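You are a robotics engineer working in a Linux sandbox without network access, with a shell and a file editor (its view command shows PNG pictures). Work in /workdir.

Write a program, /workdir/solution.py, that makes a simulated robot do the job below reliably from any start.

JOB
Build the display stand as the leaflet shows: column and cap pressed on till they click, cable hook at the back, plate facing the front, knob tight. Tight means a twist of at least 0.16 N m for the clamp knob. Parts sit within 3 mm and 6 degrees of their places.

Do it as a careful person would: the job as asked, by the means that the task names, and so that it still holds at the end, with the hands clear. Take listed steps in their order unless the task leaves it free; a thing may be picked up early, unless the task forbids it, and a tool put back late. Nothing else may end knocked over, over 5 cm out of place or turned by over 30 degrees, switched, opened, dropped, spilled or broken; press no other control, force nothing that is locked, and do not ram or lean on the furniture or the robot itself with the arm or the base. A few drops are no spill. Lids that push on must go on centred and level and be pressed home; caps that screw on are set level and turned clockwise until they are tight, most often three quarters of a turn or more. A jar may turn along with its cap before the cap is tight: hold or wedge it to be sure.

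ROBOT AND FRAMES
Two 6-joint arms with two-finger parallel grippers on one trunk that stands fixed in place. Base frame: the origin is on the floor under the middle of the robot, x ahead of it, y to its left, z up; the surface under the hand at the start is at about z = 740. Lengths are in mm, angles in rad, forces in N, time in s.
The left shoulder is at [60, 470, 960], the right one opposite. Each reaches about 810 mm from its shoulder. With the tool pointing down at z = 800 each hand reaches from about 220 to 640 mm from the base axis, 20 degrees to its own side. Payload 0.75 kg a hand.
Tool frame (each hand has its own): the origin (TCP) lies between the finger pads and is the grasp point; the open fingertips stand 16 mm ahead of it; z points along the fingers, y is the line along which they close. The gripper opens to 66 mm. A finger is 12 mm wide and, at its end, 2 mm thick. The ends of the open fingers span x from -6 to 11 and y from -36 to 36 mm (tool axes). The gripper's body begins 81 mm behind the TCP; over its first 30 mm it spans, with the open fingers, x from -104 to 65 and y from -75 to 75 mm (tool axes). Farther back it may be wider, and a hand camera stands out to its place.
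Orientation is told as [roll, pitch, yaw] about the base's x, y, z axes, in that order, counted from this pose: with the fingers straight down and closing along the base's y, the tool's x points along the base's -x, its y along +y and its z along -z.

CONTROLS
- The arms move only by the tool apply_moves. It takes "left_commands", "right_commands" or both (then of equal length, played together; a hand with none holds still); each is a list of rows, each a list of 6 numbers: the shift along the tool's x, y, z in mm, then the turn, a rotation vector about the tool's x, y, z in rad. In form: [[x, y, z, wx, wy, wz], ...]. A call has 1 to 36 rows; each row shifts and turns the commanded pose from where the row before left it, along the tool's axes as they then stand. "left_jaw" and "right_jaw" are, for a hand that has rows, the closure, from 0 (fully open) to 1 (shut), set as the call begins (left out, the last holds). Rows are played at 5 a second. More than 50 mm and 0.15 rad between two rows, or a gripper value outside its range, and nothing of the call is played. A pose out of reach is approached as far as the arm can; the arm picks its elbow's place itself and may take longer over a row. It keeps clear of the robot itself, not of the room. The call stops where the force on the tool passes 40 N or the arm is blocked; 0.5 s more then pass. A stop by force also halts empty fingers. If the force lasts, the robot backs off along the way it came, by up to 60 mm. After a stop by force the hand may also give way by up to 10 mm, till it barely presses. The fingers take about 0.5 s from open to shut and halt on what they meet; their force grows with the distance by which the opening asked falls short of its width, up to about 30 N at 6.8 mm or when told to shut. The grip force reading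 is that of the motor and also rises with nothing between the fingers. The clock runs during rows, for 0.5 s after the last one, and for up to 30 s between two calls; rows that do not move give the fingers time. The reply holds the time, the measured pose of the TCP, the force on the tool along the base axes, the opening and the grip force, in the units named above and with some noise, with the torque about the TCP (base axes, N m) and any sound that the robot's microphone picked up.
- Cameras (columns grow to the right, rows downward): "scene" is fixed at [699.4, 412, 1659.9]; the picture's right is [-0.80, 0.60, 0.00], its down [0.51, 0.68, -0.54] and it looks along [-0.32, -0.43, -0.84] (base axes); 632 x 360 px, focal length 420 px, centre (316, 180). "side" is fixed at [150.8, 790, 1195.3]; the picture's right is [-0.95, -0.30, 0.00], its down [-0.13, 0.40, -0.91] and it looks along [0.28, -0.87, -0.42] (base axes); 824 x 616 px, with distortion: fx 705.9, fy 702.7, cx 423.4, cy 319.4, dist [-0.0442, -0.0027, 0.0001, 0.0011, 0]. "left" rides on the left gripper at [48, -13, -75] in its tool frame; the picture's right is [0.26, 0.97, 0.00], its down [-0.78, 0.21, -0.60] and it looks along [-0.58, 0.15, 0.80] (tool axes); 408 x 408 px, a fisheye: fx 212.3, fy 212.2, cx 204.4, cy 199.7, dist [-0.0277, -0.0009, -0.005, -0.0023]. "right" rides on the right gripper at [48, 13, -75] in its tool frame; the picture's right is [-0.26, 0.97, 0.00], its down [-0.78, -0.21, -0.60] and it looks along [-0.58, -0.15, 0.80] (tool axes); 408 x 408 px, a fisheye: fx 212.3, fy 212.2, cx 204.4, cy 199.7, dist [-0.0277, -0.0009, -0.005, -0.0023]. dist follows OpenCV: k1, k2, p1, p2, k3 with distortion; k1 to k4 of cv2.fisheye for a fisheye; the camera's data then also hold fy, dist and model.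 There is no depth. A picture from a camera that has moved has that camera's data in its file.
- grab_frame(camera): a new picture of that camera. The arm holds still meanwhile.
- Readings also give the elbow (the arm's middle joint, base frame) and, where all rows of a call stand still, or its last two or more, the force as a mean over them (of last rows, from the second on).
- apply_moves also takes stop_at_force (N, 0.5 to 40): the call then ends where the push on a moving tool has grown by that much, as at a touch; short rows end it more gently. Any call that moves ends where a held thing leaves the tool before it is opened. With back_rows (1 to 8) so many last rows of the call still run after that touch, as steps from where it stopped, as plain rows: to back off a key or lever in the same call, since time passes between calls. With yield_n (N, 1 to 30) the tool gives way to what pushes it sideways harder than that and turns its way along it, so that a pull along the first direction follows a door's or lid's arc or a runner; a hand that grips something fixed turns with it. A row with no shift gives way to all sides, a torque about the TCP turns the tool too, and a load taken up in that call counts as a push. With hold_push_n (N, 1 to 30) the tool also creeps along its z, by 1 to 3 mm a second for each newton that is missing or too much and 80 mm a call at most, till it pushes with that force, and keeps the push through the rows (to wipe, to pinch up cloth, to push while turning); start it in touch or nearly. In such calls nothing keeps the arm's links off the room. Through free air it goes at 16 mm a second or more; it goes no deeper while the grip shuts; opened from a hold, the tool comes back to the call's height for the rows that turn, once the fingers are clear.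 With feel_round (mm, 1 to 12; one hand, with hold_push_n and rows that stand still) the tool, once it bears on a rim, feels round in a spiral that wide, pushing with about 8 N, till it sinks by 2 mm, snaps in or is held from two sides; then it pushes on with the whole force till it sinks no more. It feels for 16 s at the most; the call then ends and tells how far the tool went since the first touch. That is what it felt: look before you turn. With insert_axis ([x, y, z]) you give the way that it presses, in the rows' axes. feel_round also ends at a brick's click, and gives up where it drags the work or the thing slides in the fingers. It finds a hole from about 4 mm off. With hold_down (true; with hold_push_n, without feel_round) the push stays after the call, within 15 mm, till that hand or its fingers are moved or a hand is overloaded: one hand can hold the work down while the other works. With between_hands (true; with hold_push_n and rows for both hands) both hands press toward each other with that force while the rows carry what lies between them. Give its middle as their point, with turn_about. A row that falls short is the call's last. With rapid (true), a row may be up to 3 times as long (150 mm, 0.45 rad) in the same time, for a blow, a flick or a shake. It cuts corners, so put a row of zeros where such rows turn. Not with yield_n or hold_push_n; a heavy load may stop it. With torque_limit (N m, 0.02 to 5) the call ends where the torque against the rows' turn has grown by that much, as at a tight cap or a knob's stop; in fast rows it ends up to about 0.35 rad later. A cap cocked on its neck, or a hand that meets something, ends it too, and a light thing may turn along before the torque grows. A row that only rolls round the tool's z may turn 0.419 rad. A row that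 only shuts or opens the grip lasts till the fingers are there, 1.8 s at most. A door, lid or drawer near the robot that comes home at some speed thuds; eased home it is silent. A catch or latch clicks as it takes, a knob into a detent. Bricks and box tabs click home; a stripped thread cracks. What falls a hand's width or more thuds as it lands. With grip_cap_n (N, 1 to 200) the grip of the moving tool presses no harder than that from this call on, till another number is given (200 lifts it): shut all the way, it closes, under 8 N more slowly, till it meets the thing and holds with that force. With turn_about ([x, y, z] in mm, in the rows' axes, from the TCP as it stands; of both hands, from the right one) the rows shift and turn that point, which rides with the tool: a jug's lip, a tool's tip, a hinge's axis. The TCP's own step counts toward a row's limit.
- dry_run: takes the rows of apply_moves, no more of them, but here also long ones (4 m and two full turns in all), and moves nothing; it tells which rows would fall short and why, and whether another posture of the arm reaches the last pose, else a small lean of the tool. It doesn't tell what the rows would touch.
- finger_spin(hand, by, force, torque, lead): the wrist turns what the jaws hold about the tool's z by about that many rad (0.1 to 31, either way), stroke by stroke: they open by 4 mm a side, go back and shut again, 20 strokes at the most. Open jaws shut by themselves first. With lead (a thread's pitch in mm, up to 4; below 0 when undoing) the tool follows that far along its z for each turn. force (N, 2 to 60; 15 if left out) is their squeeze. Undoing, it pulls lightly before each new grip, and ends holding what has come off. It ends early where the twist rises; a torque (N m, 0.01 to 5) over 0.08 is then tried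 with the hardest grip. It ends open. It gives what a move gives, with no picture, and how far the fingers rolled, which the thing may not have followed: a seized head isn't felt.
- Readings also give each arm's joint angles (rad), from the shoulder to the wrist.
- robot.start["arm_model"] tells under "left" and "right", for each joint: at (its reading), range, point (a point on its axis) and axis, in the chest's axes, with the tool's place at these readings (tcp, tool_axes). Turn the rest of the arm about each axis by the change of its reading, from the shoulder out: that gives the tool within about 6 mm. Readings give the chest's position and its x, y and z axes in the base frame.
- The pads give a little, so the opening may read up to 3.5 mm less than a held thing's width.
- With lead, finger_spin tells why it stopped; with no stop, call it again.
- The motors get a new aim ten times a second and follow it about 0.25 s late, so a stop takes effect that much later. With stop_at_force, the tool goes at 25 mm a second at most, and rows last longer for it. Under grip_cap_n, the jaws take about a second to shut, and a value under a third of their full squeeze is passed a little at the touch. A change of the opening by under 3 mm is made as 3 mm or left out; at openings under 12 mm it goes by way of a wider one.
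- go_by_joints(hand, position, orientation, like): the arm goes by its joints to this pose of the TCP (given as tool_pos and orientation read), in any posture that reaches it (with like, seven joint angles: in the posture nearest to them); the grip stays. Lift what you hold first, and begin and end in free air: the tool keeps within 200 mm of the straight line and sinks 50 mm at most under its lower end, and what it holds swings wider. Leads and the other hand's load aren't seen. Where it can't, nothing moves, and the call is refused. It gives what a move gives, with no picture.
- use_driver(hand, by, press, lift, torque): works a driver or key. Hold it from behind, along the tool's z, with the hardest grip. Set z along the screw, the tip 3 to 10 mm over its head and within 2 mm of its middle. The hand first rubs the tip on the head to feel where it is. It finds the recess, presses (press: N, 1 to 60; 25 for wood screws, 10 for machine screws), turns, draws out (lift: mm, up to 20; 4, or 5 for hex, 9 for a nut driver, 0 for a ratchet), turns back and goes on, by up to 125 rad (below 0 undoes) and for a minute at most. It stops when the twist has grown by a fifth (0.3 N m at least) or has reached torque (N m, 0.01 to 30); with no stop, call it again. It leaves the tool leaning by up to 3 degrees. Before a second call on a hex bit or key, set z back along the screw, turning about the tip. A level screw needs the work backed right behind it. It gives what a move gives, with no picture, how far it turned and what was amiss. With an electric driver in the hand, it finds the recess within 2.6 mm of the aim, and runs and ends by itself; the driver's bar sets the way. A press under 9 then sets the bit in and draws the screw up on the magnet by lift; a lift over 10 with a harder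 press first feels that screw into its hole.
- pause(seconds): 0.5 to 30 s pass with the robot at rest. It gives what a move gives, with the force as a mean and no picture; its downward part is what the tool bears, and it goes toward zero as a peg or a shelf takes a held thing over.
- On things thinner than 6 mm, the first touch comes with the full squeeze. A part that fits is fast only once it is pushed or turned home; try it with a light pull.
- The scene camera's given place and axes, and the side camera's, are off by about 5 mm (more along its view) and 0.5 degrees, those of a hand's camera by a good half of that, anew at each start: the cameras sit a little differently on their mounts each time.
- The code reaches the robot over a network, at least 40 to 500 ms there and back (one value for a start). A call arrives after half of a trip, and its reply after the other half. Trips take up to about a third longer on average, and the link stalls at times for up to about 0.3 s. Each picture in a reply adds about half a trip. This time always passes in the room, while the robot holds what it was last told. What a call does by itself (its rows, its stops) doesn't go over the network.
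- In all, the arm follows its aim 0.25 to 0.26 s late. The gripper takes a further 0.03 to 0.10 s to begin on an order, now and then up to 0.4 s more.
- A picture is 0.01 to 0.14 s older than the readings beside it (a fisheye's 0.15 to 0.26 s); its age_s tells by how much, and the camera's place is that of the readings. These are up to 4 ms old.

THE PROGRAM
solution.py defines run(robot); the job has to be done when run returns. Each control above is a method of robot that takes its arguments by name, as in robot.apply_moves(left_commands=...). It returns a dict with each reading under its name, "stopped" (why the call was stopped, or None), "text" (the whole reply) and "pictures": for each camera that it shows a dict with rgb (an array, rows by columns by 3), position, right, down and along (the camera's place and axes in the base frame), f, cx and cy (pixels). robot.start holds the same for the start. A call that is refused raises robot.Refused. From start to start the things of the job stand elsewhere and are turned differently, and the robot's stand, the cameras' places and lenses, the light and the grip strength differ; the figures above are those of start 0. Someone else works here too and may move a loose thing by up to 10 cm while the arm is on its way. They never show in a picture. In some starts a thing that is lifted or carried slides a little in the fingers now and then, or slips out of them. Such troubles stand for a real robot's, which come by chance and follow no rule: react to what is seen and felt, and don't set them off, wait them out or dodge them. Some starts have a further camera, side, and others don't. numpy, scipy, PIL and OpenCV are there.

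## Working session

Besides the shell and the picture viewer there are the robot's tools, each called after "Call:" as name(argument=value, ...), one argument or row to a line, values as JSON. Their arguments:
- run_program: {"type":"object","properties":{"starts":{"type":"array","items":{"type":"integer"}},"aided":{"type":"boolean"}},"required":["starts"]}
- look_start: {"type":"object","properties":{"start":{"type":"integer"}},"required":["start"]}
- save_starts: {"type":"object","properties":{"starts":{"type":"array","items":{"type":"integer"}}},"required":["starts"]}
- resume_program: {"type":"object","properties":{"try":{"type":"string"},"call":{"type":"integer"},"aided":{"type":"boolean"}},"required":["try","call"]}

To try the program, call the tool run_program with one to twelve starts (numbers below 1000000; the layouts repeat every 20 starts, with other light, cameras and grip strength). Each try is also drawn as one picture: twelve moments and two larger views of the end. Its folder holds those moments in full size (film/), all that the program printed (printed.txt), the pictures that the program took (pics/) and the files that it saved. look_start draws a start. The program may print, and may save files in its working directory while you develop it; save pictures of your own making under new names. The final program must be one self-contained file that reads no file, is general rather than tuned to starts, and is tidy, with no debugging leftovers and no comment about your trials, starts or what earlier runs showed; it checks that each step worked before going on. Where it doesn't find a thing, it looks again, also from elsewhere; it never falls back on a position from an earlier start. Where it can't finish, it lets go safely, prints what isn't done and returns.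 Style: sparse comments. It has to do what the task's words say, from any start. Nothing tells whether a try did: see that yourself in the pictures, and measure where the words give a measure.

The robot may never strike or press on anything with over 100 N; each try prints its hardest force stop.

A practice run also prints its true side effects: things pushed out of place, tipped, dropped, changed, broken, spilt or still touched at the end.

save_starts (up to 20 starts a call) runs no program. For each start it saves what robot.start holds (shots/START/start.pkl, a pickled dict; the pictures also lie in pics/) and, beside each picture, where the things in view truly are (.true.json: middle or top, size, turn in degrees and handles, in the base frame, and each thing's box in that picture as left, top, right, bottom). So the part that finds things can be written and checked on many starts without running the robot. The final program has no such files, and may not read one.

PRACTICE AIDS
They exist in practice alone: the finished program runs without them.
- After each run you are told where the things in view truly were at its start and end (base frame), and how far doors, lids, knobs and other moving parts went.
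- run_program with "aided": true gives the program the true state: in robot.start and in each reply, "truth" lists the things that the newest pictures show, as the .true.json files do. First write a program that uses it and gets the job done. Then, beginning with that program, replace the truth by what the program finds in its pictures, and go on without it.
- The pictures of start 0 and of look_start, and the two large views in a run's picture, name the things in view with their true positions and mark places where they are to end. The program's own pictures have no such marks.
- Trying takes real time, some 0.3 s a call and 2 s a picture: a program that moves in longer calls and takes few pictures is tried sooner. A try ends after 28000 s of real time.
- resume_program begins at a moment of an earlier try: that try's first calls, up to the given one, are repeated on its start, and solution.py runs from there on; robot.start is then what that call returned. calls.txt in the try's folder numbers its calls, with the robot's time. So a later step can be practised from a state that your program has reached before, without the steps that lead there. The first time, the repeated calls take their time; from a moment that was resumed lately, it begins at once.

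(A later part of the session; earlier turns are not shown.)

Call:
run_program(
  starts=[66,64,67,72,78,71,73,74,79,62,70,75],
  aided=true,
)

```text
start 66: the program ran to its end; ended at 1170 s after 477 calls; force stops 0; side effects: none; picture: runs/030_start66/film.png
truly, at the start (base frame, mm): display stand foot middle [396.0, -38.0, 776.0], turned -19.0 degrees; column boot middle [535.0, 130.0, 758.0], turned -90.0 degrees; cable clip middle [451.0, 174.0, 755.0], turned -164.0 degrees; height spacer middle [360.0, 217.0, 765.0], turned -84.0 degrees; height spacer middle [337.0, 291.0, 763.0], turned -18.0 degrees; stand arm middle [330.0, -333.0, 787.0], turned -152.0 degrees; swivel washer middle [535.0, -325.0, 758.0], turned -90.0 degrees; mounting plate middle [512.0, -230.0, 799.0], turned -90.0 degrees; stand column middle [540.0, 230.0, 848.0], turned -90.0 degrees; clamp knob middle [460.0, -316.0, 756.0], turned -23.0 degrees; column cap middle [355.0, 128.0, 757.0], turned -63.0 degrees; cream parts board middle [445.0, -40.0, 774.0], turned -90.0 degrees; display stand leaflet middle [717.0, -106.0, 873.0], turned -90.0 degrees
truly, at the end (base frame, mm): display stand foot middle [396.0, -38.0, 776.0], turned -19.0 degrees; column boot middle [415.0, 15.0, 772.0], turned -109.0 degrees; cable clip middle [419.0, 28.0, 789.0], turned -19.0 degrees; height spacer middle [414.0, 15.0, 848.0], turned -19.0 degrees; height spacer middle [415.0, 14.0, 813.0], turned -109.0 degrees; stand arm middle [404.0, -14.0, 905.0], turned -19.0 degrees; swivel washer middle [391.0, -52.0, 902.0], turned -57.0 degrees; mounting plate middle [384.0, -69.0, 916.0], turned -23.0 degrees; stand column middle [414.0, 14.0, 862.0], turned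 -109.0 degrees; clamp knob middle [390.0, -54.0, 939.0], turned 5.0 degrees; column cap middle [414.0, 14.0, 963.0], turned -19.0 degrees; cream parts board middle [445.0, -40.0, 774.0], turned -90.0 degrees
0.1,65.5 y0.0 t0.5) true[391.0, -54.0, 939.0] y34 t2 mine[392. -53. 938.]
[456]         learn r short [-1.  1. -9. -2.  6. -6.] side [-0.6  1.  -1.   1.  -1.  -1. ] bias [ -0. -14. -20.  -2.   5.  -4.] lag [ 6. 14. 11.  3.  2.  4.]
[457]     refit foot 0.88 moved [-0.0 -0.1 0.0 0.0 0.0 0.1]
[458]         learn r short [-0. -3.  6.  1. -5.  3.] side [ 1.  1. -1. -1.  1. -1.] bias [ -0. -16. -16.  -1.   2.  -2.] lag [ 6. 14. 11.  3.  2.  4.]
[459]     refit foot 0.89 moved [0.2 -0.1 0.1 -0.0 0.0 0.0]
[460]         learn r short [ 0. -2.  2.  2. -3.  0.] side [ 0.7  1.  -1.  -0.6  1.   1. ] bias [ -0. -17. -15.  -1.   0.  -2.] lag [ 6. 14. 11.  3.  2.  4.]
[460]     settle 0.5 in 0 calls [0.1 0.4 0.5 -0.2 -0.1 -0.0]
[461]     grip 0 -> 29.4
[462]    >> stopped in row 17 (right hand): the torque grew by the amount asked; the commanded pose is now the measured one
[462]     roll 4.50 to -0.37 twist -0.21 w 29.1 stopped in row 17 (right hand): the torque grew by the amount asked; the commanded pose is now the measured one
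[464]     roll 0.05 to -0.35 twist 0.32 w 29.1 None
[465]     roll 0.03 to -0.32 twist 0.33 w 29.1 None
[466]     roll 0.03 to -0.30 twist 0.52 w 29.1 None
[466]     twist_home True -0.30 twist 0.52
[468]     grip 43 -> 42.9
[468]     withdraw right
[469] == knob real 5234 sim 1116
[471]         learn r short [-1. -0.  5.  4. -4.  1.] side [ 1. -1.  1. -1. -1.  1.] bias [ -1. -18. -11.   1.  -2.  -1.] lag [ 6. 14. 11.  3.  2.  4.]
[472]     refit foot 0.89 moved [0.1 0.0 -0.0 -0.0 -0.0 -0.1]
[472]     seen on post knob 1.00 (70.0,-0.0,65.5 y-0.0 t0.4) true[390.0, -54.0, 939.0] y-85 t2 mine[391. -53. 938.]
[473]         learn r short [ 2. -1. -0. -3.  3.  7.] side [ 1.  1.  1. -1. -1.  1.] bias [  1. -19. -11.  -1.  -0.   2.] lag [ 6. 14. 11.  3.  2.  4.]
[474]     refit foot 0.88 moved [0.0 -0.1 -0.0 -0.0 -0.0 0.1]
[474]     seen on post plate 0.00 (69.3,-0.2,39.7 y2.1 t1.0) true[384.0, -69.0, 916.0] y-113 t3 mine[386. -69. 916.]
[475]         learn r short [-1.  8.  5.  2. -4. -6.] side [-1.  -0.9  1.   1.  -1.  -1. ] bias [ -0. -19.  -7.   1.  -3.  -1.] lag [ 6. 14. 11.  3.  2.  4.]
[476]     refit foot 0.80 moved [-0.3 0.4 -0.0 0.0 0.0 -0.3]
[476]     seen on post plate 1.00 (70.2,0.0,40.3 y-2.7 t1.7) true[384.0, -69.0, 916.0] y-113 t3 mine[384. -70. 917.]
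The knob is on.
[477]         learn r short [ 2. 14. -8. -4.  5.  5.] side [-1. -1.  1. -1.  1.  1.] bias [  2.  -6. -14.  -2.   1.   2.] lag [ 6. 14. 11.  3.  2.  4.]
[477] end real 5372

start 64: the program ran to its end; ended at 1041 s after 411 calls; force stops 0; side effects: none; picture: runs/030_start64/film.png
truly, at the start (base frame, mm): display stand foot middle [395.0, -11.0, 776.0], turned -174.0 degrees; column boot middle [549.0, 146.0, 758.0], turned 123.0 degrees; cable clip middle [439.0, 130.0, 755.0], turned -90.0 degrees; height spacer middle [429.0, 288.0, 764.0], turned 43.0 degrees; height spacer middle [308.0, 221.0, 765.0], turned -76.0 degrees; stand arm middle [333.0, -314.0, 787.0], turned 67.0 degrees; swivel washer middle [535.0, -325.0, 758.0], turned -90.0 degrees; mounting plate middle [512.0, -230.0, 799.0], turned -90.0 degrees; stand column middle [540.0, 230.0, 848.0], turned -90.0 degrees; clamp knob middle [455.0, -325.0, 756.0], turned -90.0 degrees; column cap middle [345.0, 130.0, 757.0], turned -90.0 degrees; cream parts board middle [445.0, -40.0, 774.0], turned -90.0 degrees; display stand leaflet middle [715.0, -38.0, 873.0], turned -90.0 degrees; orange cloth middle [654.0, 427.0, 766.0], its own corners [[540.0, 469.0, 741.0], [680.0, 443.0, 741.0], [796.0, 349.0, 741.0], [598.0, 468.0, 800.0]], 19% lying open
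truly, at the end (base frame, mm): display stand foot middle [372.0, -37.0, 776.0], turned 169.0 degrees; column boot middle [361.0, -91.0, 772.0], turned -11.0 degrees; cable clip middle [358.0, -104.0, 789.0], turned 169.0 degrees; height spacer middle [361.0, -91.0, 813.0], turned -101.0 degrees; height spacer middle [361.0, -91.0, 848.0], turned -11.0 degrees; stand arm middle [367.0, -61.0, 905.0], turned 169.0 degrees; swivel washer middle [375.0, -22.0, 902.0], turned -85.0 degrees; mounting plate middle [378.0, -4.0, 916.0], turned 168.0 degrees; stand column middle [361.0, -91.0, 862.0], turned 169.0 degrees; clamp knob middle [375.0, -20.0, 939.0], turned -56.0 degrees; column cap middle [361.0, -91.0, 963.0], turned 169.0 degrees; cream parts board middle [445.0, -40.0, 774.0], turned -90.0 degrees
.] bias [  1.  -2. -10.  -0.  11.  -3.] lag [ 6. 16.  9.  3.  2.  4.]
[387]         learn r short [-1.  2.  2. -0. -4.  4.] side [-1. -1. -1. -0.  1. -1.] bias [ 0. -1. -9. -0. 10. -2.] lag [ 6. 15.  9.  3.  2.  4.]
[387]     settle 1.2 in 2 calls [-0.7 -0.2 -1.9 -0.1 -0.2 -0.4]
[388]     grip 0 -> 31.0
[389]     roll 4.50 to 2.08 twist 0.08 w 30.8 None
[390]     grip 40 -> 39.8
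[391]     roll -4.48 to -2.38 twist -0.06 w 39.8 None
[392]         learn r short [ 0. -2.  1.  2. -6.  4.] side [ 0.9 -0.5  1.   1.  -1.  -1. ] bias [ 0. -1. -9.  0.  9. -1.] lag [ 6. 15.  9.  4.  2.  4.]
[392]     settle 1.4 in 1 calls [-0.3 1.3 0.8 -0.4 -0.2 -0.2]
[393]     grip 0 -> 29.8
[394]     roll 4.50 to 2.09 twist 0.07 w 28.8 None
[395]     grip 40 -> 39.8
[396]     roll -4.49 to -2.38 twist -0.05 w 39.8 None
[397]         learn r short [-0. -1.  6.  0. -1.  2.] side [-0.6 -1.   1.   1.  -1.  -1. ] bias [ 0. -2. -7.  0.  8. -1.] lag [ 6. 15.  9.  4.  2.  4.]
[397]     settle 1.2 in 1 calls [0.7 -0.6 -1.4 0.1 0.2 -0.1]
[398]     grip 0 -> 30.0
[399]    >> stopped in row 15 (right hand): the torque grew by the amount asked; the commanded pose is now the measured one
[399]     roll 4.50 to -0.66 twist -0.03 w 29.2 stopped in row 15 (right hand): the torque grew by the amount asked; the commanded pose is now the measured one
[401]     roll 0.05 to -0.63 twist 0.36 w 29.2 None
[401]     twist_home True -0.63 twist 0.36
[403]     grip 43 -> 43.2
[403]     withdraw right
[404] == knob real 4770 sim 1005
[406]         learn r short [  0. -20.  -7.   1.  -7.  -2.] side [-1.   1.   0.8  1.  -1.  -1. ] bias [  1. -20.  -7.   1.   4.  -2.] lag [ 6. 15.  9.  4.  2.  4.]
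[407]     refit foot 0.88 moved [-0.2 -0.1 0.1 0.0 0.0 -0.1]
[407]     seen on post knob 1.00 (69.9,-0.1,66.8 y-0.0 t0.2) true[375.0, -20.0, 939.0] y-146 t2 mine[372. -21. 940.]
[408]         learn r short [-2. 18. -2.  2. -6.  4.] side [-1. -1.  1. -1.  0.  1.] bias [-2. -5. -9.  2.  4.  0.] lag [ 6. 14.  9.  3.  2.  4.]
[409]         learn l short [-6. -9.  3. -7. -9.  3.] side [ 1.  1. -1.  1. -1. -1.] bias [  6.   5.  -9. -12.   5.  10.] lag [3. 8. 6. 3. 3. 4.]
[410]     refit foot 0.86 moved [-0.2 -0.2 -0.1 -0.0 -0.0 0.1]
[410]     seen on post plate 1.00 (70.4,0.5,41.7 y-1.9 t1.6) true[378.0, -4.0, 916.0] y78 t3 mine[375.  -2. 917.]
The knob is on.
[411]         learn l short [ 3.  2.  1. -7.  7.  1.] side [-1. -1.  1. -1.  1.  1.] bias [  8.   7.  -8. -16.   9.  10.] lag [3. 8. 6. 3. 3. 4.]
[411] end real 4867

start 67: the program ran to its end; ended at 909 s after 380 calls; force stops 0; side effects: none; picture: runs/030_start67/film.png
truly, at the start (base frame, mm): display stand foot middle [495.0, -140.0, 776.0], turned -90.0 degrees; column boot middle [585.0, 30.0, 758.0], turned -90.0 degrees; cable clip middle [476.0, 51.0, 755.0], turned -166.0 degrees; height spacer middle [331.0, 172.0, 763.0], turned 121.0 degrees; height spacer middle [473.0, 207.0, 761.0], turned 9.0 degrees; stand arm middle [378.0, -379.0, 787.0], turned 103.0 degrees; swivel washer middle [585.0, -425.0, 758.0], turned -90.0 degrees; mounting plate middle [562.0, -330.0, 799.0], turned -90.0 degrees; stand column middle [590.0, 130.0, 848.0], turned -90.0 degrees; clamp knob middle [517.0, -413.0, 756.0], turned -179.0 degrees; column cap middle [402.0, 14.0, 757.0], turned 25.0 degrees; cream parts board middle [495.0, -140.0, 774.0], turned -90.0 degrees
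truly, at the end (base frame, mm): display stand foot middle [462.0, -102.0, 776.0], turned -65.0 degrees; column boot middle [512.0, -79.0, 772.0], turned -66.0 degrees; cable clip middle [524.0, -73.0, 789.0], turned -65.0 degrees; height spacer middle [512.0, -78.0, 848.0], turned -155.0 degrees; height spacer middle [512.0, -79.0, 813.0], turned 24.0 degrees; stand arm middle [484.0, -91.0, 905.0], turned -65.0 degrees; swivel washer middle [448.0, -108.0, 902.0], turned -39.0 degrees; mounting plate middle [431.0, -116.0, 916.0], turned -65.0 degrees; stand column middle [512.0, -79.0, 862.0], turned -155.0 degrees; clamp knob middle [446.0, -109.0, 939.0], turned -147.0 degrees; column cap middle [512.0, -79.0, 963.0], turned 25.0 degrees; cream parts board middle [495.0, -140.0, 774.0], turned -90.0 degrees
 calls [-0.0 -0.4 -1.3 0.1 0.1 -0.2]
[353]     grip 0 -> 30.1
[354]     roll 4.50 to 2.09 twist 0.09 w 29.2 None
[355]     grip 40 -> 40.1
[356]     roll -4.49 to -2.38 twist -0.07 w 40.1 None
[357]         learn r short [ 2.  2. -2. -2.  1.  1.] side [-1.  1.  1.  1. -1. -1.] bias [  1. -22. -14.  -0.   3.  -0.] lag [ 5. 13.  9.  3.  2.  4.]
[357]     settle 0.6 in 1 calls [0.2 0.5 -0.4 0.1 -0.0 0.1]
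[358]     grip 0 -> 29.3
[359]     roll 4.50 to 2.09 twist 0.07 w 29.0 None
[360]     grip 40 -> 40.0
[361]     roll -4.49 to -2.38 twist -0.02 w 40.0 None
[362]         learn r short [ 0.  1.  0.  1.  2. -1.] side [ 0.1  1.   1.  -1.  -1.  -1. ] bias [  1. -22. -14.   0.   4.  -1.] lag [ 5. 13.  9.  3.  2.  4.]
[362]     settle 0.7 in 1 calls [0.5 -0.2 -0.6 0.1 0.2 0.1]
[363]     grip 0 -> 30.8
[364]     roll 4.50 to 2.09 twist 0.12 w 30.8 None
[365]     grip 40 -> 39.8
[366]     roll -4.49 to -2.38 twist -0.04 w 39.8 None
[367]         learn r short [ 1.  1. -0.  0. -1. -2.] side [ 0.5  1.   1.  -1.  -1.  -1. ] bias [  1. -21. -14.   0.   4.  -1.] lag [ 5. 13.  9.  3.  2.  4.]
[367]     settle 0.5 in 1 calls [0.1 0.4 -0.4 -0.0 0.0 0.2]
[368]     grip 0 -> 30.2
[369]    >> stopped in row 18 (right hand): the torque grew by the amount asked; the commanded pose is now the measured one
[369]     roll 4.50 to -0.21 twist -0.11 w 28.6 stopped in row 18 (right hand): the torque grew by the amount asked; the commanded pose is now the measured one
[371]     roll 0.05 to -0.19 twist 0.4 w 28.6 None
[371]     twist_home True -0.19 twist 0.4
[373]     grip 43 -> 42.7
[373]     withdraw right
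[374] == knob real 4260 sim 879
[376]         learn r short [-3.  4.  5. -3. -4.  1.] side [ 1.  -1.   1.   1.  -1.   0.7] bias [ -1. -18.  -9.  -1.   1.  -1.] lag [ 5. 13.  9.  3.  2.  4.]
[377]     refit foot 0.88 moved [0.2 0.3 -0.2 0.0 -0.0 0.0]
[377]     seen on post knob 1.00 (70.1,0.0,65.4 y0.0 t0.5) true[446.0, -109.0, 939.0] y-237 t2 mine[ 448. -106.  939.]
[378]         learn r short [ 0. -0. -1.  1.  1.  0.] side [ 1.  1.  1. -1. -1.  1.] bias [ -1. -18. -10.  -1.   2.  -1.] lag [ 5. 13.  9.  3.  2.  4.]
[379]     refit foot 0.85 moved [-0.4 -0.0 -0.0 -0.0 -0.0 -0.1]
[379]     seen on post plate 1.00 (70.1,0.1,39.1 y-0.2 t1.6) true[431.0, -116.0, 916.0] y-155 t3 mine[ 432. -114.  916.]
The knob is on.
[380]         learn r short [ 5. 15. -0. -1. -3.  1.] side [-1. -1.  1.  1.  1.  1.] bias [  3.  -6. -10.  -1.   0.  -0.] lag [ 5. 12.  9.  3.  2.  4.]
[380] end real 4348

start 72: the program ran to its end; ended at 1004 s after 400 calls; force stops 0; side effects: none; picture: runs/030_start72/film.png
truly, at the start (base frame, mm): display stand foot middle [442.0, -23.0, 776.0], turned 84.0 degrees; column boot middle [529.0, 149.0, 758.0], turned 85.0 degrees; cable clip middle [410.0, 167.0, 755.0], turned 95.0 degrees; height spacer middle [446.0, 293.0, 763.0], turned 68.0 degrees; height spacer middle [307.0, 326.0, 757.0], turned 50.0 degrees; stand arm middle [345.0, -428.0, 779.0], turned 63.0 degrees; swivel washer middle [535.0, -325.0, 758.0], turned -90.0 degrees; mounting plate middle [512.0, -230.0, 799.0], turned -90.0 degrees; stand column middle [540.0, 230.0, 848.0], turned -90.0 degrees; clamp knob middle [455.0, -325.0, 756.0], turned -90.0 degrees; column cap middle [337.0, 156.0, 757.0], turned 6.0 degrees; cream parts board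 middle [445.0, -40.0, 774.0], turned -90.0 degrees; orange cloth middle [654.0, 427.0, 766.0], its own corners [[540.0, 469.0, 741.0], [680.0, 443.0, 741.0], [796.0, 349.0, 741.0], [598.0, 468.0, 800.0]], 19% lying open; display stand leaflet middle [711.0, 8.0, 873.0], turned -89.0 degrees
truly, at the end (base frame, mm): display stand foot middle [370.0, -39.0, 776.0], turned 95.0 degrees; column boot middle [314.0, -44.0, 772.0], turned 5.0 degrees; cable clip middle [301.0, -45.0, 789.0], turned 95.0 degrees; height spacer middle [314.0, -44.0, 848.0], turned 5.0 degrees; height spacer middle [315.0, -43.0, 813.0], turned -85.0 degrees; stand arm middle [345.0, -41.0, 905.0], turned 95.0 degrees; swivel washer middle [385.0, -37.0, 902.0], turned -4.0 degrees; mounting plate middle [403.0, -36.0, 916.0], turned 95.0 degrees; stand column middle [315.0, -44.0, 862.0], turned -175.0 degrees; clamp knob middle [387.0, -37.0, 939.0], turned -24.0 degrees; column cap middle [315.0, -44.0, 963.0], turned 5.0 degrees; cream parts board middle [445.0, -40.0, 774.0], turned -90.0 degrees
    settle 1.4 in 3 calls [1.0 -1.1 0.3 0.0 0.2 0.2]
[378]     grip 16 -> 16.3
[378]     withdraw right
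[379] == knob real 4667 sim 938
[380]         learn r short [-4.  6. -3.  0.  2. -3.] side [ 1. -1.  1.  1. -1. -1.] bias [ -2. -19. -15.   6.  -0.  -4.] lag [ 5. 15.  8.  4.  2.  4.]
[381]     refit foot 0.89 moved [-0.0 0.0 -0.0 0.0 0.0 -0.1]
[381]     seen on post knob 1.00 (70.4,-0.0,65.4 y-0.0 t0.4) true[387.0, -37.0, 939.0] y-3 t2 mine[385. -41. 939.]
[382]         learn r short [ 2.  0. -1. -4.  3.  0.] side [ 1.  -0.5  1.  -1.  -1.  -1. ] bias [ -1. -19. -16.   4.   2.  -4.] lag [ 5. 15.  8.  4.  2.  4.]
[383]     refit foot 0.93 moved [0.3 -0.0 -0.1 0.0 -0.0 -0.2]
[384]         learn r short [ 1. -5.  5. -2. -5.  4.] side [ 0.7  1.  -1.  -0.9  1.   0.8] bias [ -1. -23. -12.   4.  -1.  -4.] lag [ 5. 15.  8.  4.  2.  4.]
[385]     refit foot 0.94 moved [-0.0 0.3 0.0 -0.0 0.0 -0.0]
[386]         learn r short [-0. -3.  4. -0. -2.  5.] side [ 0.9  1.  -1.  -0.7  1.   1. ] bias [ -1. -24. -10.   4.  -2.  -1.] lag [ 5. 15.  8.  4.  2.  4.]
[386]     settle 0.3 in 0 calls [0.1 -0.3 0.3 -0.0 -0.1 -0.3]
[387]     grip 0 -> 29.6
[388]    >> stopped in row 15 (right hand): the torque grew by the amount asked; the commanded pose is now the measured one
[388]     roll 4.50 to -0.59 twist -0.13 w 28.9 stopped in row 15 (right hand): the torque grew by the amount asked; the commanded pose is now the measured one
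[390]     roll 0.05 to -0.57 twist 0.3 w 28.9 None
[391]     roll 0.03 to -0.54 twist 0.38 w 28.9 None
[391]     twist_home True -0.54 twist 0.38
[393]     grip 43 -> 42.9
[393]     withdraw right
[394] == knob real 4805 sim 971
[396]         learn r short [ 3.  4. -3. -2.  5. -1.] side [-1. -1.  1.  1. -1. -1.] bias [  2. -21. -12.   2.   2.  -2.] lag [ 5. 15.  8.  4.  2.  4.]
[397]     refit foot 0.93 moved [0.0 0.1 -0.0 -0.0 0.0 -0.0]
[397]     seen on post knob 1.00 (70.3,0.1,65.4 y-0.0 t0.3) true[387.0, -37.0, 939.0] y-114 t2 mine[385. -42. 939.]
[398]         learn r short [-0.  1.  6.  1. -6.  2.] side [-1. -1.  1.  1. -1.  1.] bias [  2. -21.  -7.   2.  -2.  -1.] lag [ 5. 15.  8.  4.  2.  4.]
[399]     refit foot 0.90 moved [-0.1 -0.2 -0.0 0.0 -0.0 0.1]
[399]     seen on post plate 1.00 (69.9,0.1,39.2 y-0.8 t1.8) true[403.0, -36.0, 916.0] y5 t3 mine[402. -41. 916.]
The knob is on.
[400]         learn r short [ 1. 19. -1. -1.  3.  1.] side [-1. -1.  1. -1.  1.  1.] bias [ 2. -4. -8.  2.  0. -1.] lag [ 5. 15.  8.  4.  2.  4.]
[400] end real 4886

start 78: the program ran to its end; ended at 1180 s after 444 calls; force stops 0; side effects: none; picture: runs/030_start78/film.png
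truly, at the start (base frame, mm): display stand foot middle [445.0, -40.0, 776.0], turned -90.0 degrees; column boot middle [307.0, 196.0, 758.0], turned -164.0 degrees; cable clip middle [418.0, 157.0, 755.0], turned -1.0 degrees; height spacer middle [290.0, 287.0, 762.0], turned -4.0 degrees; height spacer middle [427.0, 346.0, 757.0], turned 120.0 degrees; stand arm middle [313.0, -276.0, 787.0], turned -117.0 degrees; swivel washer middle [535.0, -325.0, 758.0], turned -90.0 degrees; mounting plate middle [512.0, -230.0, 799.0], turned -90.0 degrees; stand column middle [557.0, 237.0, 766.0], turned 5.0 degrees; clamp knob middle [455.0, -325.0, 756.0], turned -90.0 degrees; column cap middle [345.0, 130.0, 757.0], turned -90.0 degrees; cream parts board middle [445.0, -40.0, 774.0], turned -90.0 degrees
truly, at the end (base frame, mm): display stand foot middle [377.0, -26.0, 776.0], turned -83.0 degrees; column boot middle [431.0, -18.0, 772.0], turned -83.0 degrees; cable clip middle [445.0, -17.0, 789.0], turned -83.0 degrees; height spacer middle [432.0, -19.0, 848.0], turned -173.0 degrees; height spacer middle [431.0, -18.0, 813.0], turned 6.0 degrees; stand arm middle [401.0, -22.0, 905.0], turned -83.0 degrees; swivel washer middle [362.0, -27.0, 902.0], turned 86.0 degrees; mounting plate middle [343.0, -28.0, 916.0], turned -84.0 degrees; stand column middle [431.0, -19.0, 862.0], turned 7.0 degrees; clamp knob middle [360.0, -27.0, 939.0], turned -21.0 degrees; column cap middle [431.0, -19.0, 963.0], turned -173.0 degrees; cream parts board middle [445.0, -40.0, 774.0], turned -90.0 degrees
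ort [-0.  1. -2. -4. -0. -3.] side [ 1. -1.  1. -1. -1.  1.] bias [ -2. -19. -13.  -0.  -0.  -2.] lag [ 5. 11.  6.  3.  2.  3.]
[424]     refit foot 0.84 moved [-0.1 0.4 -0.1 -0.0 -0.0 -0.2]
[424]     seen on post knob 1.00 (70.2,-0.0,65.4 y-0.0 t0.7) true[360.0, -27.0, 939.0] y1 t2 mine[360. -26. 939.]
[425]         learn l short [-0. 17.  2. -1.  1.  2.] side [-1. -1.  1.  1.  1. -1.] bias [ -3.  -4. -12.  -1.   0.  -1.] lag [ 5. 11.  6.  3.  2.  3.]
[426]         learn r short [  0. -17.  -3.   5.   1.  -7.] side [ 1.  1. -1. -1. -1. -1.] bias [ -3. -19.  -9.   3.  -1.  -2.] lag [ 5. 12. 10.  3.  2.  3.]
[427]     refit foot 0.89 moved [-0.1 0.0 0.1 -0.0 0.1 0.0]
[428]         learn r short [-1.  4. -1. -1.  2.  1.] side [ 0.5  1.  -1.   1.   1.  -1. ] bias [ -3. -16. -10.   2.  -0.  -2.] lag [ 5. 12. 10.  3.  2.  3.]
[429]     refit foot 0.88 moved [-0.1 0.0 -0.0 0.0 -0.0 -0.0]
[430]         learn r short [-1. -1. -3. -2.  2.  1.] side [-0.1  1.  -1.   0.1  1.   0.4] bias [ -3. -17. -12.   2.   1.  -2.] lag [ 5. 12. 10.  3.  2.  3.]
[430]     settle 1.3 in 0 calls [-0.9 -0.5 1.5 -0.0 -0.2 -0.1]
[431]     grip 0 -> 29.8
[432]    >> stopped in row 16 (right hand): the torque grew by the amount asked; the commanded pose is now the measured one
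[432]     roll 4.50 to -0.53 twist -0.06 w 29.4 stopped in row 16 (right hand): the torque grew by the amount asked; the commanded pose is now the measured one
[434]     roll 0.05 to -0.50 twist 0.29 w 29.2 None
[435]     roll 0.03 to -0.48 twist 0.38 w 29.2 None
[435]     twist_home True -0.48 twist 0.38
[437]     grip 43 -> 43.4
[437]     withdraw right
[438] == knob real 5604 sim 1149
[440]         learn r short [ 2. -9.  8.  1. -2. -5.] side [-1. -1.  1.  1. -1. -1.] bias [ -1. -24.  -5.   3.  -1.  -5.] lag [ 5. 13. 10.  3.  2.  3.]
[441]     refit foot 0.79 moved [-0.1 -0.1 -0.1 0.0 -0.0 -0.1]
[441]     seen on post knob 1.00 (70.2,0.1,65.3 y-0.0 t0.3) true[360.0, -27.0, 939.0] y-111 t2 mine[359. -25. 938.]
[442]         learn r short [-1. 10. -6. -1. -1.  9.] side [ 1. -1.  1. -1. -1.  1.] bias [ -2. -15. -11.   3.  -1.   0.] lag [ 5. 13. 10.  3.  2.  4.]
[443]     refit foot 0.80 moved [-0.2 -0.1 -0.1 0.0 -0.0 0.1]
[443]     seen on post plate 1.00 (70.1,0.6,41.4 y-1.3 t2.0) true[343.0, -28.0, 916.0] y-174 t3 mine[342. -28. 918.]
The knob is on.
[444]         learn r short [-1. 12.  2.  2.  3.  1.] side [-1. -1.  1. -1.  1.  1.] bias [-3. -5. -8.  4.  1.  1.] lag [ 5. 13. 10.  3.  2.  4.]
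[444] end real 5682

start 71: the program ran to its end; ended at 1089 s after 476 calls; force stops 0; side effects: none; picture: runs/030_start71/film.png
truly, at the start (base frame, mm): display stand foot middle [445.0, -40.0, 776.0], turned -90.0 degrees; column boot middle [527.0, 109.0, 758.0], turned 93.0 degrees; cable clip middle [439.0, 130.0, 755.0], turned -90.0 degrees; height spacer middle [351.0, 329.0, 757.0], turned 80.0 degrees; height spacer middle [326.0, 235.0, 765.0], turned 110.0 degrees; stand arm middle [305.0, -334.0, 787.0], turned -5.0 degrees; swivel washer middle [535.0, -325.0, 758.0], turned -90.0 degrees; mounting plate middle [515.0, -246.0, 798.0], turned -105.0 degrees; stand column middle [540.0, 230.0, 848.0], turned -90.0 degrees; clamp knob middle [455.0, -325.0, 756.0], turned -90.0 degrees; column cap middle [339.0, 163.0, 757.0], turned 81.0 degrees; cream parts board middle [445.0, -40.0, 774.0], turned -90.0 degrees; display stand leaflet middle [711.0, -43.0, 873.0], turned -90.0 degrees
truly, at the end (base frame, mm): display stand foot middle [351.0, -32.0, 775.0], turned -91.0 degrees; column boot middle [406.0, -33.0, 772.0], turned 88.0 degrees; cable clip middle [420.0, -33.0, 789.0], turned -92.0 degrees; height spacer middle [405.0, -33.0, 813.0], turned 88.0 degrees; height spacer middle [405.0, -33.0, 848.0], turned -2.0 degrees; stand arm middle [374.0, -32.0, 904.0], turned -91.0 degrees; swivel washer middle [334.0, -31.0, 900.0], turned -133.0 degrees; mounting plate middle [315.0, -31.0, 915.0], turned -92.0 degrees; stand column middle [405.0, -33.0, 862.0], turned 179.0 degrees; clamp knob middle [331.0, -31.0, 938.0], turned -70.0 degrees; column cap middle [403.0, -33.0, 963.0], turned 90.0 degrees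; cream parts board middle [445.0, -40.0, 774.0], turned -90.0 degrees
 real 5174 sim 1018
[456]         learn r short [-2.  6.  9. -0. -4. -2.] side [-1. -1.  1. -1. -1.  1.] bias [ -1. -16.  -8.   2.  -4.  -1.] lag [ 6. 16.  9.  3.  2.  3.]
[457]     refit foot 0.70 moved [-0.0 0.3 -0.0 0.0 0.0 -0.1]
[457]     seen on post knob 1.00 (70.3,-0.0,65.4 y-0.0 t0.8) true[331.0, -31.0, 938.0] y-45 t3 mine[334. -36. 938.]
[458]         learn r short [ 2. -3. -4. -4.  7. -2.] side [-1.   1.  -1.   1.   0.7 -1. ] bias [  1. -18. -11.  -1.  -4.  -2.] lag [ 6. 16. 10.  3.  2.  3.]
[459]     refit foot 0.82 moved [0.0 0.7 0.3 -0.0 0.1 0.0]
[460]         learn r short [-2. -0. -2.  3.  1.  4.] side [-0.2  1.  -1.  -1.   1.  -1. ] bias [  1. -19. -12.   1.  -4.   0.] lag [ 6. 16. 10.  3.  2.  3.]
[461]     refit foot 0.77 moved [-0.1 -0.2 -0.1 0.0 -0.0 0.0]
[462]         learn r short [-1. -9. 11.  2.  2. -2.] side [-1.   1.  -1.   0.6  1.   1. ] bias [ -0. -24.  -5.   1.  -3.  -1.] lag [ 6. 16. 10.  3.  2.  3.]
[463]         learn r short [ 0.  2. -1. -1.  1.  2.] side [-0.7 -1.   1.   0.  -1.  -0.7] bias [ -0. -23.  -6.   1.  -3.  -1.] lag [ 6. 15. 10.  3.  2.  3.]
[463]     settle 0.4 in 1 calls [-0.1 0.0 -0.8 0.2 0.3 -0.0]
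[464]     grip 0 -> 29.6
[465]    >> stopped in row 16 (right hand): the torque grew by the amount asked; the commanded pose is now the measured one
[465]     roll 4.50 to -0.47 twist -0.13 w 28.9 stopped in row 16 (right hand): the torque grew by the amount asked; the commanded pose is now the measured one
[467]     roll 0.05 to -0.44 twist 0.35 w 28.9 None
[467]     twist_home True -0.44 twist 0.35
[469]     grip 43 -> 42.9
[469]     withdraw right
[470] == knob real 5299 sim 1056
[472]         learn r short [-1.  8. -4. -0. -0.  1.] side [ 1. -1.  1. -1. -1.  1.] bias [ -1. -16.  -9.   0.  -3.   0.] lag [ 6. 15. 10.  3.  2.  3.]
[473]     refit foot 0.73 moved [-0.1 0.0 -0.1 0.0 -0.0 -0.2]
[473]     seen on post knob 1.00 (70.1,0.1,65.4 y-0.0 t0.5) true[331.0, -31.0, 938.0] y-160 t3 mine[334. -36. 938.]
[474]         learn r short [-4.  4. -0.  3.  3. -3.] side [-1. -1.  1.  1. -1. -1.] bias [ -4. -13.  -9.   2.  -0.  -2.] lag [ 6. 15. 10.  3.  2.  3.]
[475]     refit foot 0.75 moved [-0.1 -0.3 -0.1 0.0 -0.0 0.1]
[475]     seen on post plate 1.00 (69.8,0.2,39.1 y-1.0 t1.9) true[315.0, -31.0, 915.0] y-182 t4 mine[317. -35. 914.]
The knob is on.
[476]         learn r short [ 3. 14. -5. -4. -1.  4.] side [-1. -1.  1. -1.  1.  1.] bias [ -1.  -1. -13.   0.  -1.   0.] lag [ 6. 15. 10.  3.  2.  3.]
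[476] end real 5388

start 73: the program ran to its end; ended at 1257 s after 526 calls; force stops 0; side effects: none; picture: runs/030_start73/film.png
truly, at the start (base frame, mm): display stand foot middle [492.0, -61.0, 776.0], turned 86.0 degrees; column boot middle [640.0, 86.0, 758.0], turned 143.0 degrees; cable clip middle [533.0, 154.0, 755.0], turned -91.0 degrees; height spacer middle [519.0, 283.0, 764.0], turned 110.0 degrees; height spacer middle [446.0, 242.0, 765.0], turned -35.0 degrees; stand arm middle [441.0, -288.0, 787.0], turned 142.0 degrees; swivel washer middle [627.0, -327.0, 758.0], turned -88.0 degrees; mounting plate middle [602.0, -232.0, 799.0], turned -88.0 degrees; stand column middle [616.0, 228.0, 848.0], turned -88.0 degrees; clamp knob middle [547.0, -329.0, 756.0], turned -88.0 degrees; column cap middle [408.0, 123.0, 757.0], turned -170.0 degrees; cream parts board middle [529.0, -44.0, 774.0], turned -88.0 degrees
truly, at the end (base frame, mm): display stand foot middle [430.0, -93.0, 776.0], turned 101.0 degrees; column boot middle [377.0, -104.0, 771.0], turned 101.0 degrees; cable clip middle [362.0, -106.0, 788.0], turned 101.0 degrees; height spacer middle [375.0, -102.0, 847.0], turned -169.0 degrees; height spacer middle [375.0, -103.0, 812.0], turned -169.0 degrees; stand arm middle [403.0, -96.0, 905.0], turned 102.0 degrees; swivel washer middle [443.0, -87.0, 902.0], turned -97.0 degrees; mounting plate middle [461.0, -84.0, 917.0], turned 100.0 degrees; stand column middle [375.0, -102.0, 861.0], turned -168.0 degrees; clamp knob middle [444.0, -87.0, 939.0], turned 74.0 degrees; column cap middle [373.0, -101.0, 962.0], turned -168.0 degrees
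]     settle 0.8 in 1 calls [0.4 0.3 1.1 -0.0 -0.2 -0.2]
[499]     grip 0 -> 30.9
[500]     roll 4.50 to 2.08 twist 0.09 w 30.9 None
[501]     grip 40 -> 39.9
[502]     roll -4.48 to -2.38 twist -0.05 w 39.9 None
[503]         learn r short [-1.  1. -6. -1.  7.  6.] side [ 1.  -0.5  1.   1.  -1.  -1. ] bias [ 1. -6.  3.  1.  2.  9.] lag [ 6. 14.  4.  3.  2.  4.]
[503]     settle 1.1 in 1 calls [-0.3 -0.8 1.3 0.1 0.1 -0.4]
[504]     grip 0 -> 30.0
[505]     roll 4.50 to 2.08 twist 0.06 w 28.9 None
[506]     grip 40 -> 39.8
[507]     roll -4.48 to -2.37 twist -0.02 w 39.8 None
[508]         learn r short [  0.  -0.   9.   1. -11.   2.] side [ 1.   1.  -1.  -0.4  1.  -1. ] bias [ 1. -6.  6.  1.  0.  9.] lag [ 6. 14.  4.  3.  2.  4.]
[508]     settle 1.4 in 1 calls [-0.2 0.6 -2.5 -0.1 -0.0 -0.1]
[509]     grip 0 -> 29.6
[510]     roll 4.50 to 2.09 twist 0.09 w 28.9 None
[511]     grip 40 -> 39.8
[512]     roll -4.49 to -2.38 twist -0.01 w 39.8 None
[513]         learn r short [ 1. -0. -1.  1.  2.  1.] side [ 0.4  1.   1.  -1.  -1.  -1. ] bias [ 1. -6.  5.  2.  0.  9.] lag [ 6. 14.  4.  3.  2.  4.]
[513]     settle 0.7 in 1 calls [0.5 0.3 0.6 -0.0 0.0 -0.0]
[514]     grip 0 -> 30.7
[515]    >> stopped in row 8 (right hand): the torque grew by the amount asked; the commanded pose is now the measured one
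[515]     roll 4.50 to -1.50 twist 0.02 w 30.2 stopped in row 8 (right hand): the torque grew by the amount asked; the commanded pose is now the measured one
[517]     roll 0.05 to -1.46 twist 0.36 w 30.2 None
[517]     twist_home True -1.46 twist 0.36
[519]     grip 44 -> 44.1
[519]     withdraw right
[520] == knob real 5857 sim 1229
[522]         learn r short [ -0. -17. -20.   2.  -2.  -9.] side [-1. -1.  1.  1. -1.  1.] bias [  1. -21. -13.   3.  -1.   4.] lag [ 6. 14.  4.  3.  2.  3.]
[523]     refit foot 0.71 moved [5.3 3.0 -0.1 0.2 -0.1 0.3]
[523]     seen on post knob 1.00 (69.7,-0.0,72.8 y0.0 t0.4) true[444.0, -87.0, 939.0] y-16 t1 mine[454. -81. 946.]
[524]         learn r short [-0.  2. -5.  3. 12. -2.] side [-1. -1.  1.  1. -1. -1.] bias [  0. -20. -17.   5.   7.   2.] lag [ 6. 14.  4.  3.  2.  4.]
[525]     refit foot 0.80 moved [-6.3 -3.0 0.2 -0.1 0.1 -0.0]
[525]     seen on post plate 1.00 (70.0,0.1,39.2 y-2.1 t1.7) true[461.0, -84.0, 917.0] y10 t2 mine[468. -81. 917.]
The knob is on.
[526]         learn r short [ 0. 15. 11. -5. -1.  3.] side [ 1. -1.  1. -1. -1.  1.] bias [ 0. -7. -8.  2.  6.  4.] lag [ 6. 14.  4.  3.  2.  4.]
[526] end real 5934

start 74: the program ran to its end; ended at 1538 s after 642 calls; force stops 0; side effects: none; picture: runs/030_start74/film.png
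truly, at the start (base frame, mm): display stand foot middle [545.0, -40.0, 776.0], turned -90.0 degrees; column boot middle [630.0, 162.0, 758.0], turned 75.0 degrees; cable clip middle [395.0, 20.0, 755.0], turned 123.0 degrees; height spacer middle [547.0, 239.0, 765.0], turned 77.0 degrees; height spacer middle [449.0, 356.0, 757.0], turned 137.0 degrees; stand arm middle [459.0, -249.0, 787.0], turned -56.0 degrees; swivel washer middle [635.0, -325.0, 758.0], turned -90.0 degrees; mounting plate middle [612.0, -230.0, 799.0], turned -90.0 degrees; stand column middle [677.0, 296.0, 764.0], turned 72.0 degrees; clamp knob middle [555.0, -325.0, 756.0], turned -90.0 degrees; column cap middle [448.0, 160.0, 757.0], turned 167.0 degrees; cream parts board middle [545.0, -40.0, 774.0], turned -90.0 degrees
truly, at the end (base frame, mm): display stand foot middle [474.0, -159.0, 776.0], turned -167.0 degrees; column boot middle [486.0, -212.0, 772.0], turned 103.0 degrees; cable clip middle [488.0, -226.0, 789.0], turned -168.0 degrees; height spacer middle [486.0, -213.0, 848.0], turned 14.0 degrees; height spacer middle [485.0, -213.0, 813.0], turned 103.0 degrees; stand arm middle [479.0, -183.0, 905.0], turned -167.0 degrees; swivel washer middle [470.0, -144.0, 902.0], turned -52.0 degrees; mounting plate middle [467.0, -126.0, 916.0], turned -169.0 degrees; stand column middle [486.0, -212.0, 862.0], turned -77.0 degrees; clamp knob middle [470.0, -142.0, 939.0], turned -71.0 degrees; column cap middle [486.0, -212.0, 963.0], turned 103.0 degrees
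] == knob real 6254 sim 1466
[622]         learn r short [ 1. -1. -3. -2.  9.  1.] side [ 1. -1.  1. -1. -1.  1.] bias [ -0. -17. -11.  -4.   2.   1.] lag [ 5. 14.  5.  3.  2.  3.]
[623]     refit foot 0.87 moved [0.0 0.0 -0.0 0.0 0.0 -0.0]
[623]     seen on post knob 1.00 (70.2,-0.0,65.4 y-0.0 t0.3) true[470.0, -142.0, 939.0] y-62 t2 mine[ 469. -142.  939.]
[624]         learn r short [ 1. -4.  3.  5. -3. -4.] side [-1.  1.  1.  1. -1. -1.] bias [  0. -21.  -9.  -1.  -0.  -1.] lag [ 5. 14.  5.  3.  2.  3.]
[625]     refit foot 0.90 moved [-0.2 -0.2 0.0 -0.0 -0.0 -0.0]
[626]         learn r short [-1. -1. -1.  2. -5.  0.] side [ 0.1  1.  -1.   0.4  1.  -1. ] bias [  0. -21. -10.  -1.  -3.  -1.] lag [ 5. 14.  5.  3.  2.  3.]
[627]     refit foot 0.92 moved [-0.3 0.3 0.1 0.0 0.0 0.0]
[628]         learn r short [-2.  4. -8.  3.  1.  0.] side [-0.5  1.  -1.  -0.3  1.   0.2] bias [  0. -19. -15.  -1.  -3.  -1.] lag [ 5. 14.  5.  3.  2.  3.]
[629]         learn r short [-1.  2. -6.  1.  6. -0.] side [-1.  1. -1. -0.  1. -1.] bias [ -1. -18. -18.  -1.  -1.  -1.] lag [ 5. 14.  5.  3.  2.  3.]
[629]     settle 0.6 in 1 calls [-0.4 -0.3 0.7 -0.2 0.1 -0.2]
[630]     grip 0 -> 30.0
[631]    >> stopped in row 14 (right hand): the torque grew by the amount asked; the commanded pose is now the measured one
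[631]     roll 4.50 to -0.73 twist -0.06 w 29.3 stopped in row 14 (right hand): the torque grew by the amount asked; the commanded pose is now the measured one
[633]     roll 0.05 to -0.71 twist 0.39 w 29.3 None
[633]     twist_home True -0.71 twist 0.39
[635]     grip 43 -> 43.3
[635]     withdraw right
[636] == knob real 6403 sim 1503
[638]         learn r short [2. 4. 2. 0. 5. 6.] side [ 1. -1.  1. -1. -1.  1.] bias [  1. -14. -15.  -1.   3.   3.] lag [ 5. 14.  5.  3.  2.  3.]
[639]     refit foot 0.87 moved [0.2 0.1 -0.1 0.0 0.0 -0.1]
[639]     seen on post knob 1.00 (70.1,0.1,65.3 y0.0 t0.1) true[470.0, -142.0, 939.0] y-161 t2 mine[ 470. -142.  938.]
[640]         learn r short [ -5.   0.   6.   8.  -2. -12.] side [-1. -1.  1.  1. -1. -1.] bias [ -4. -14. -11.   4.   1.  -4.] lag [ 5. 14.  5.  3.  2.  3.]
[641]     refit foot 0.85 moved [-0.0 -0.1 0.0 0.0 -0.0 0.1]
[641]     seen on post plate 1.00 (69.9,0.1,39.2 y-1.8 t1.7) true[467.0, -126.0, 916.0] y-259 t3 mine[ 466. -125.  916.]
The knob is on.
[642]         learn r short [ 0. 11.  4. -5. -2.  1.] side [-1. -1.  1.  1.  1.  1.] bias [-4. -5. -7.  1. -0. -4.] lag [ 5. 14.  5.  3.  2.  3.]
[642] end real 6496

start 79: the program ran to its end; ended at 692 s after 315 calls; force stops 0; side effects: none; picture: runs/030_start79/film.png
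truly, at the start (base frame, mm): display stand foot middle [535.0, -99.0, 776.0], turned -88.0 degrees; column boot middle [646.0, 57.0, 758.0], turned -171.0 degrees; cable clip middle [512.0, 49.0, 755.0], turned 81.0 degrees; height spacer middle [538.0, 290.0, 757.0], turned -99.0 degrees; height spacer middle [397.0, 206.0, 765.0], turned 105.0 degrees; stand arm middle [435.0, -320.0, 787.0], turned 177.0 degrees; swivel washer middle [635.0, -380.0, 758.0], turned -88.0 degrees; mounting plate middle [609.0, -286.0, 799.0], turned -88.0 degrees; stand column middle [619.0, 175.0, 848.0], turned -88.0 degrees; clamp knob middle [555.0, -383.0, 756.0], turned -88.0 degrees; column cap middle [428.0, 67.0, 757.0], turned -88.0 degrees; cream parts board middle [535.0, -99.0, 774.0], turned -88.0 degrees
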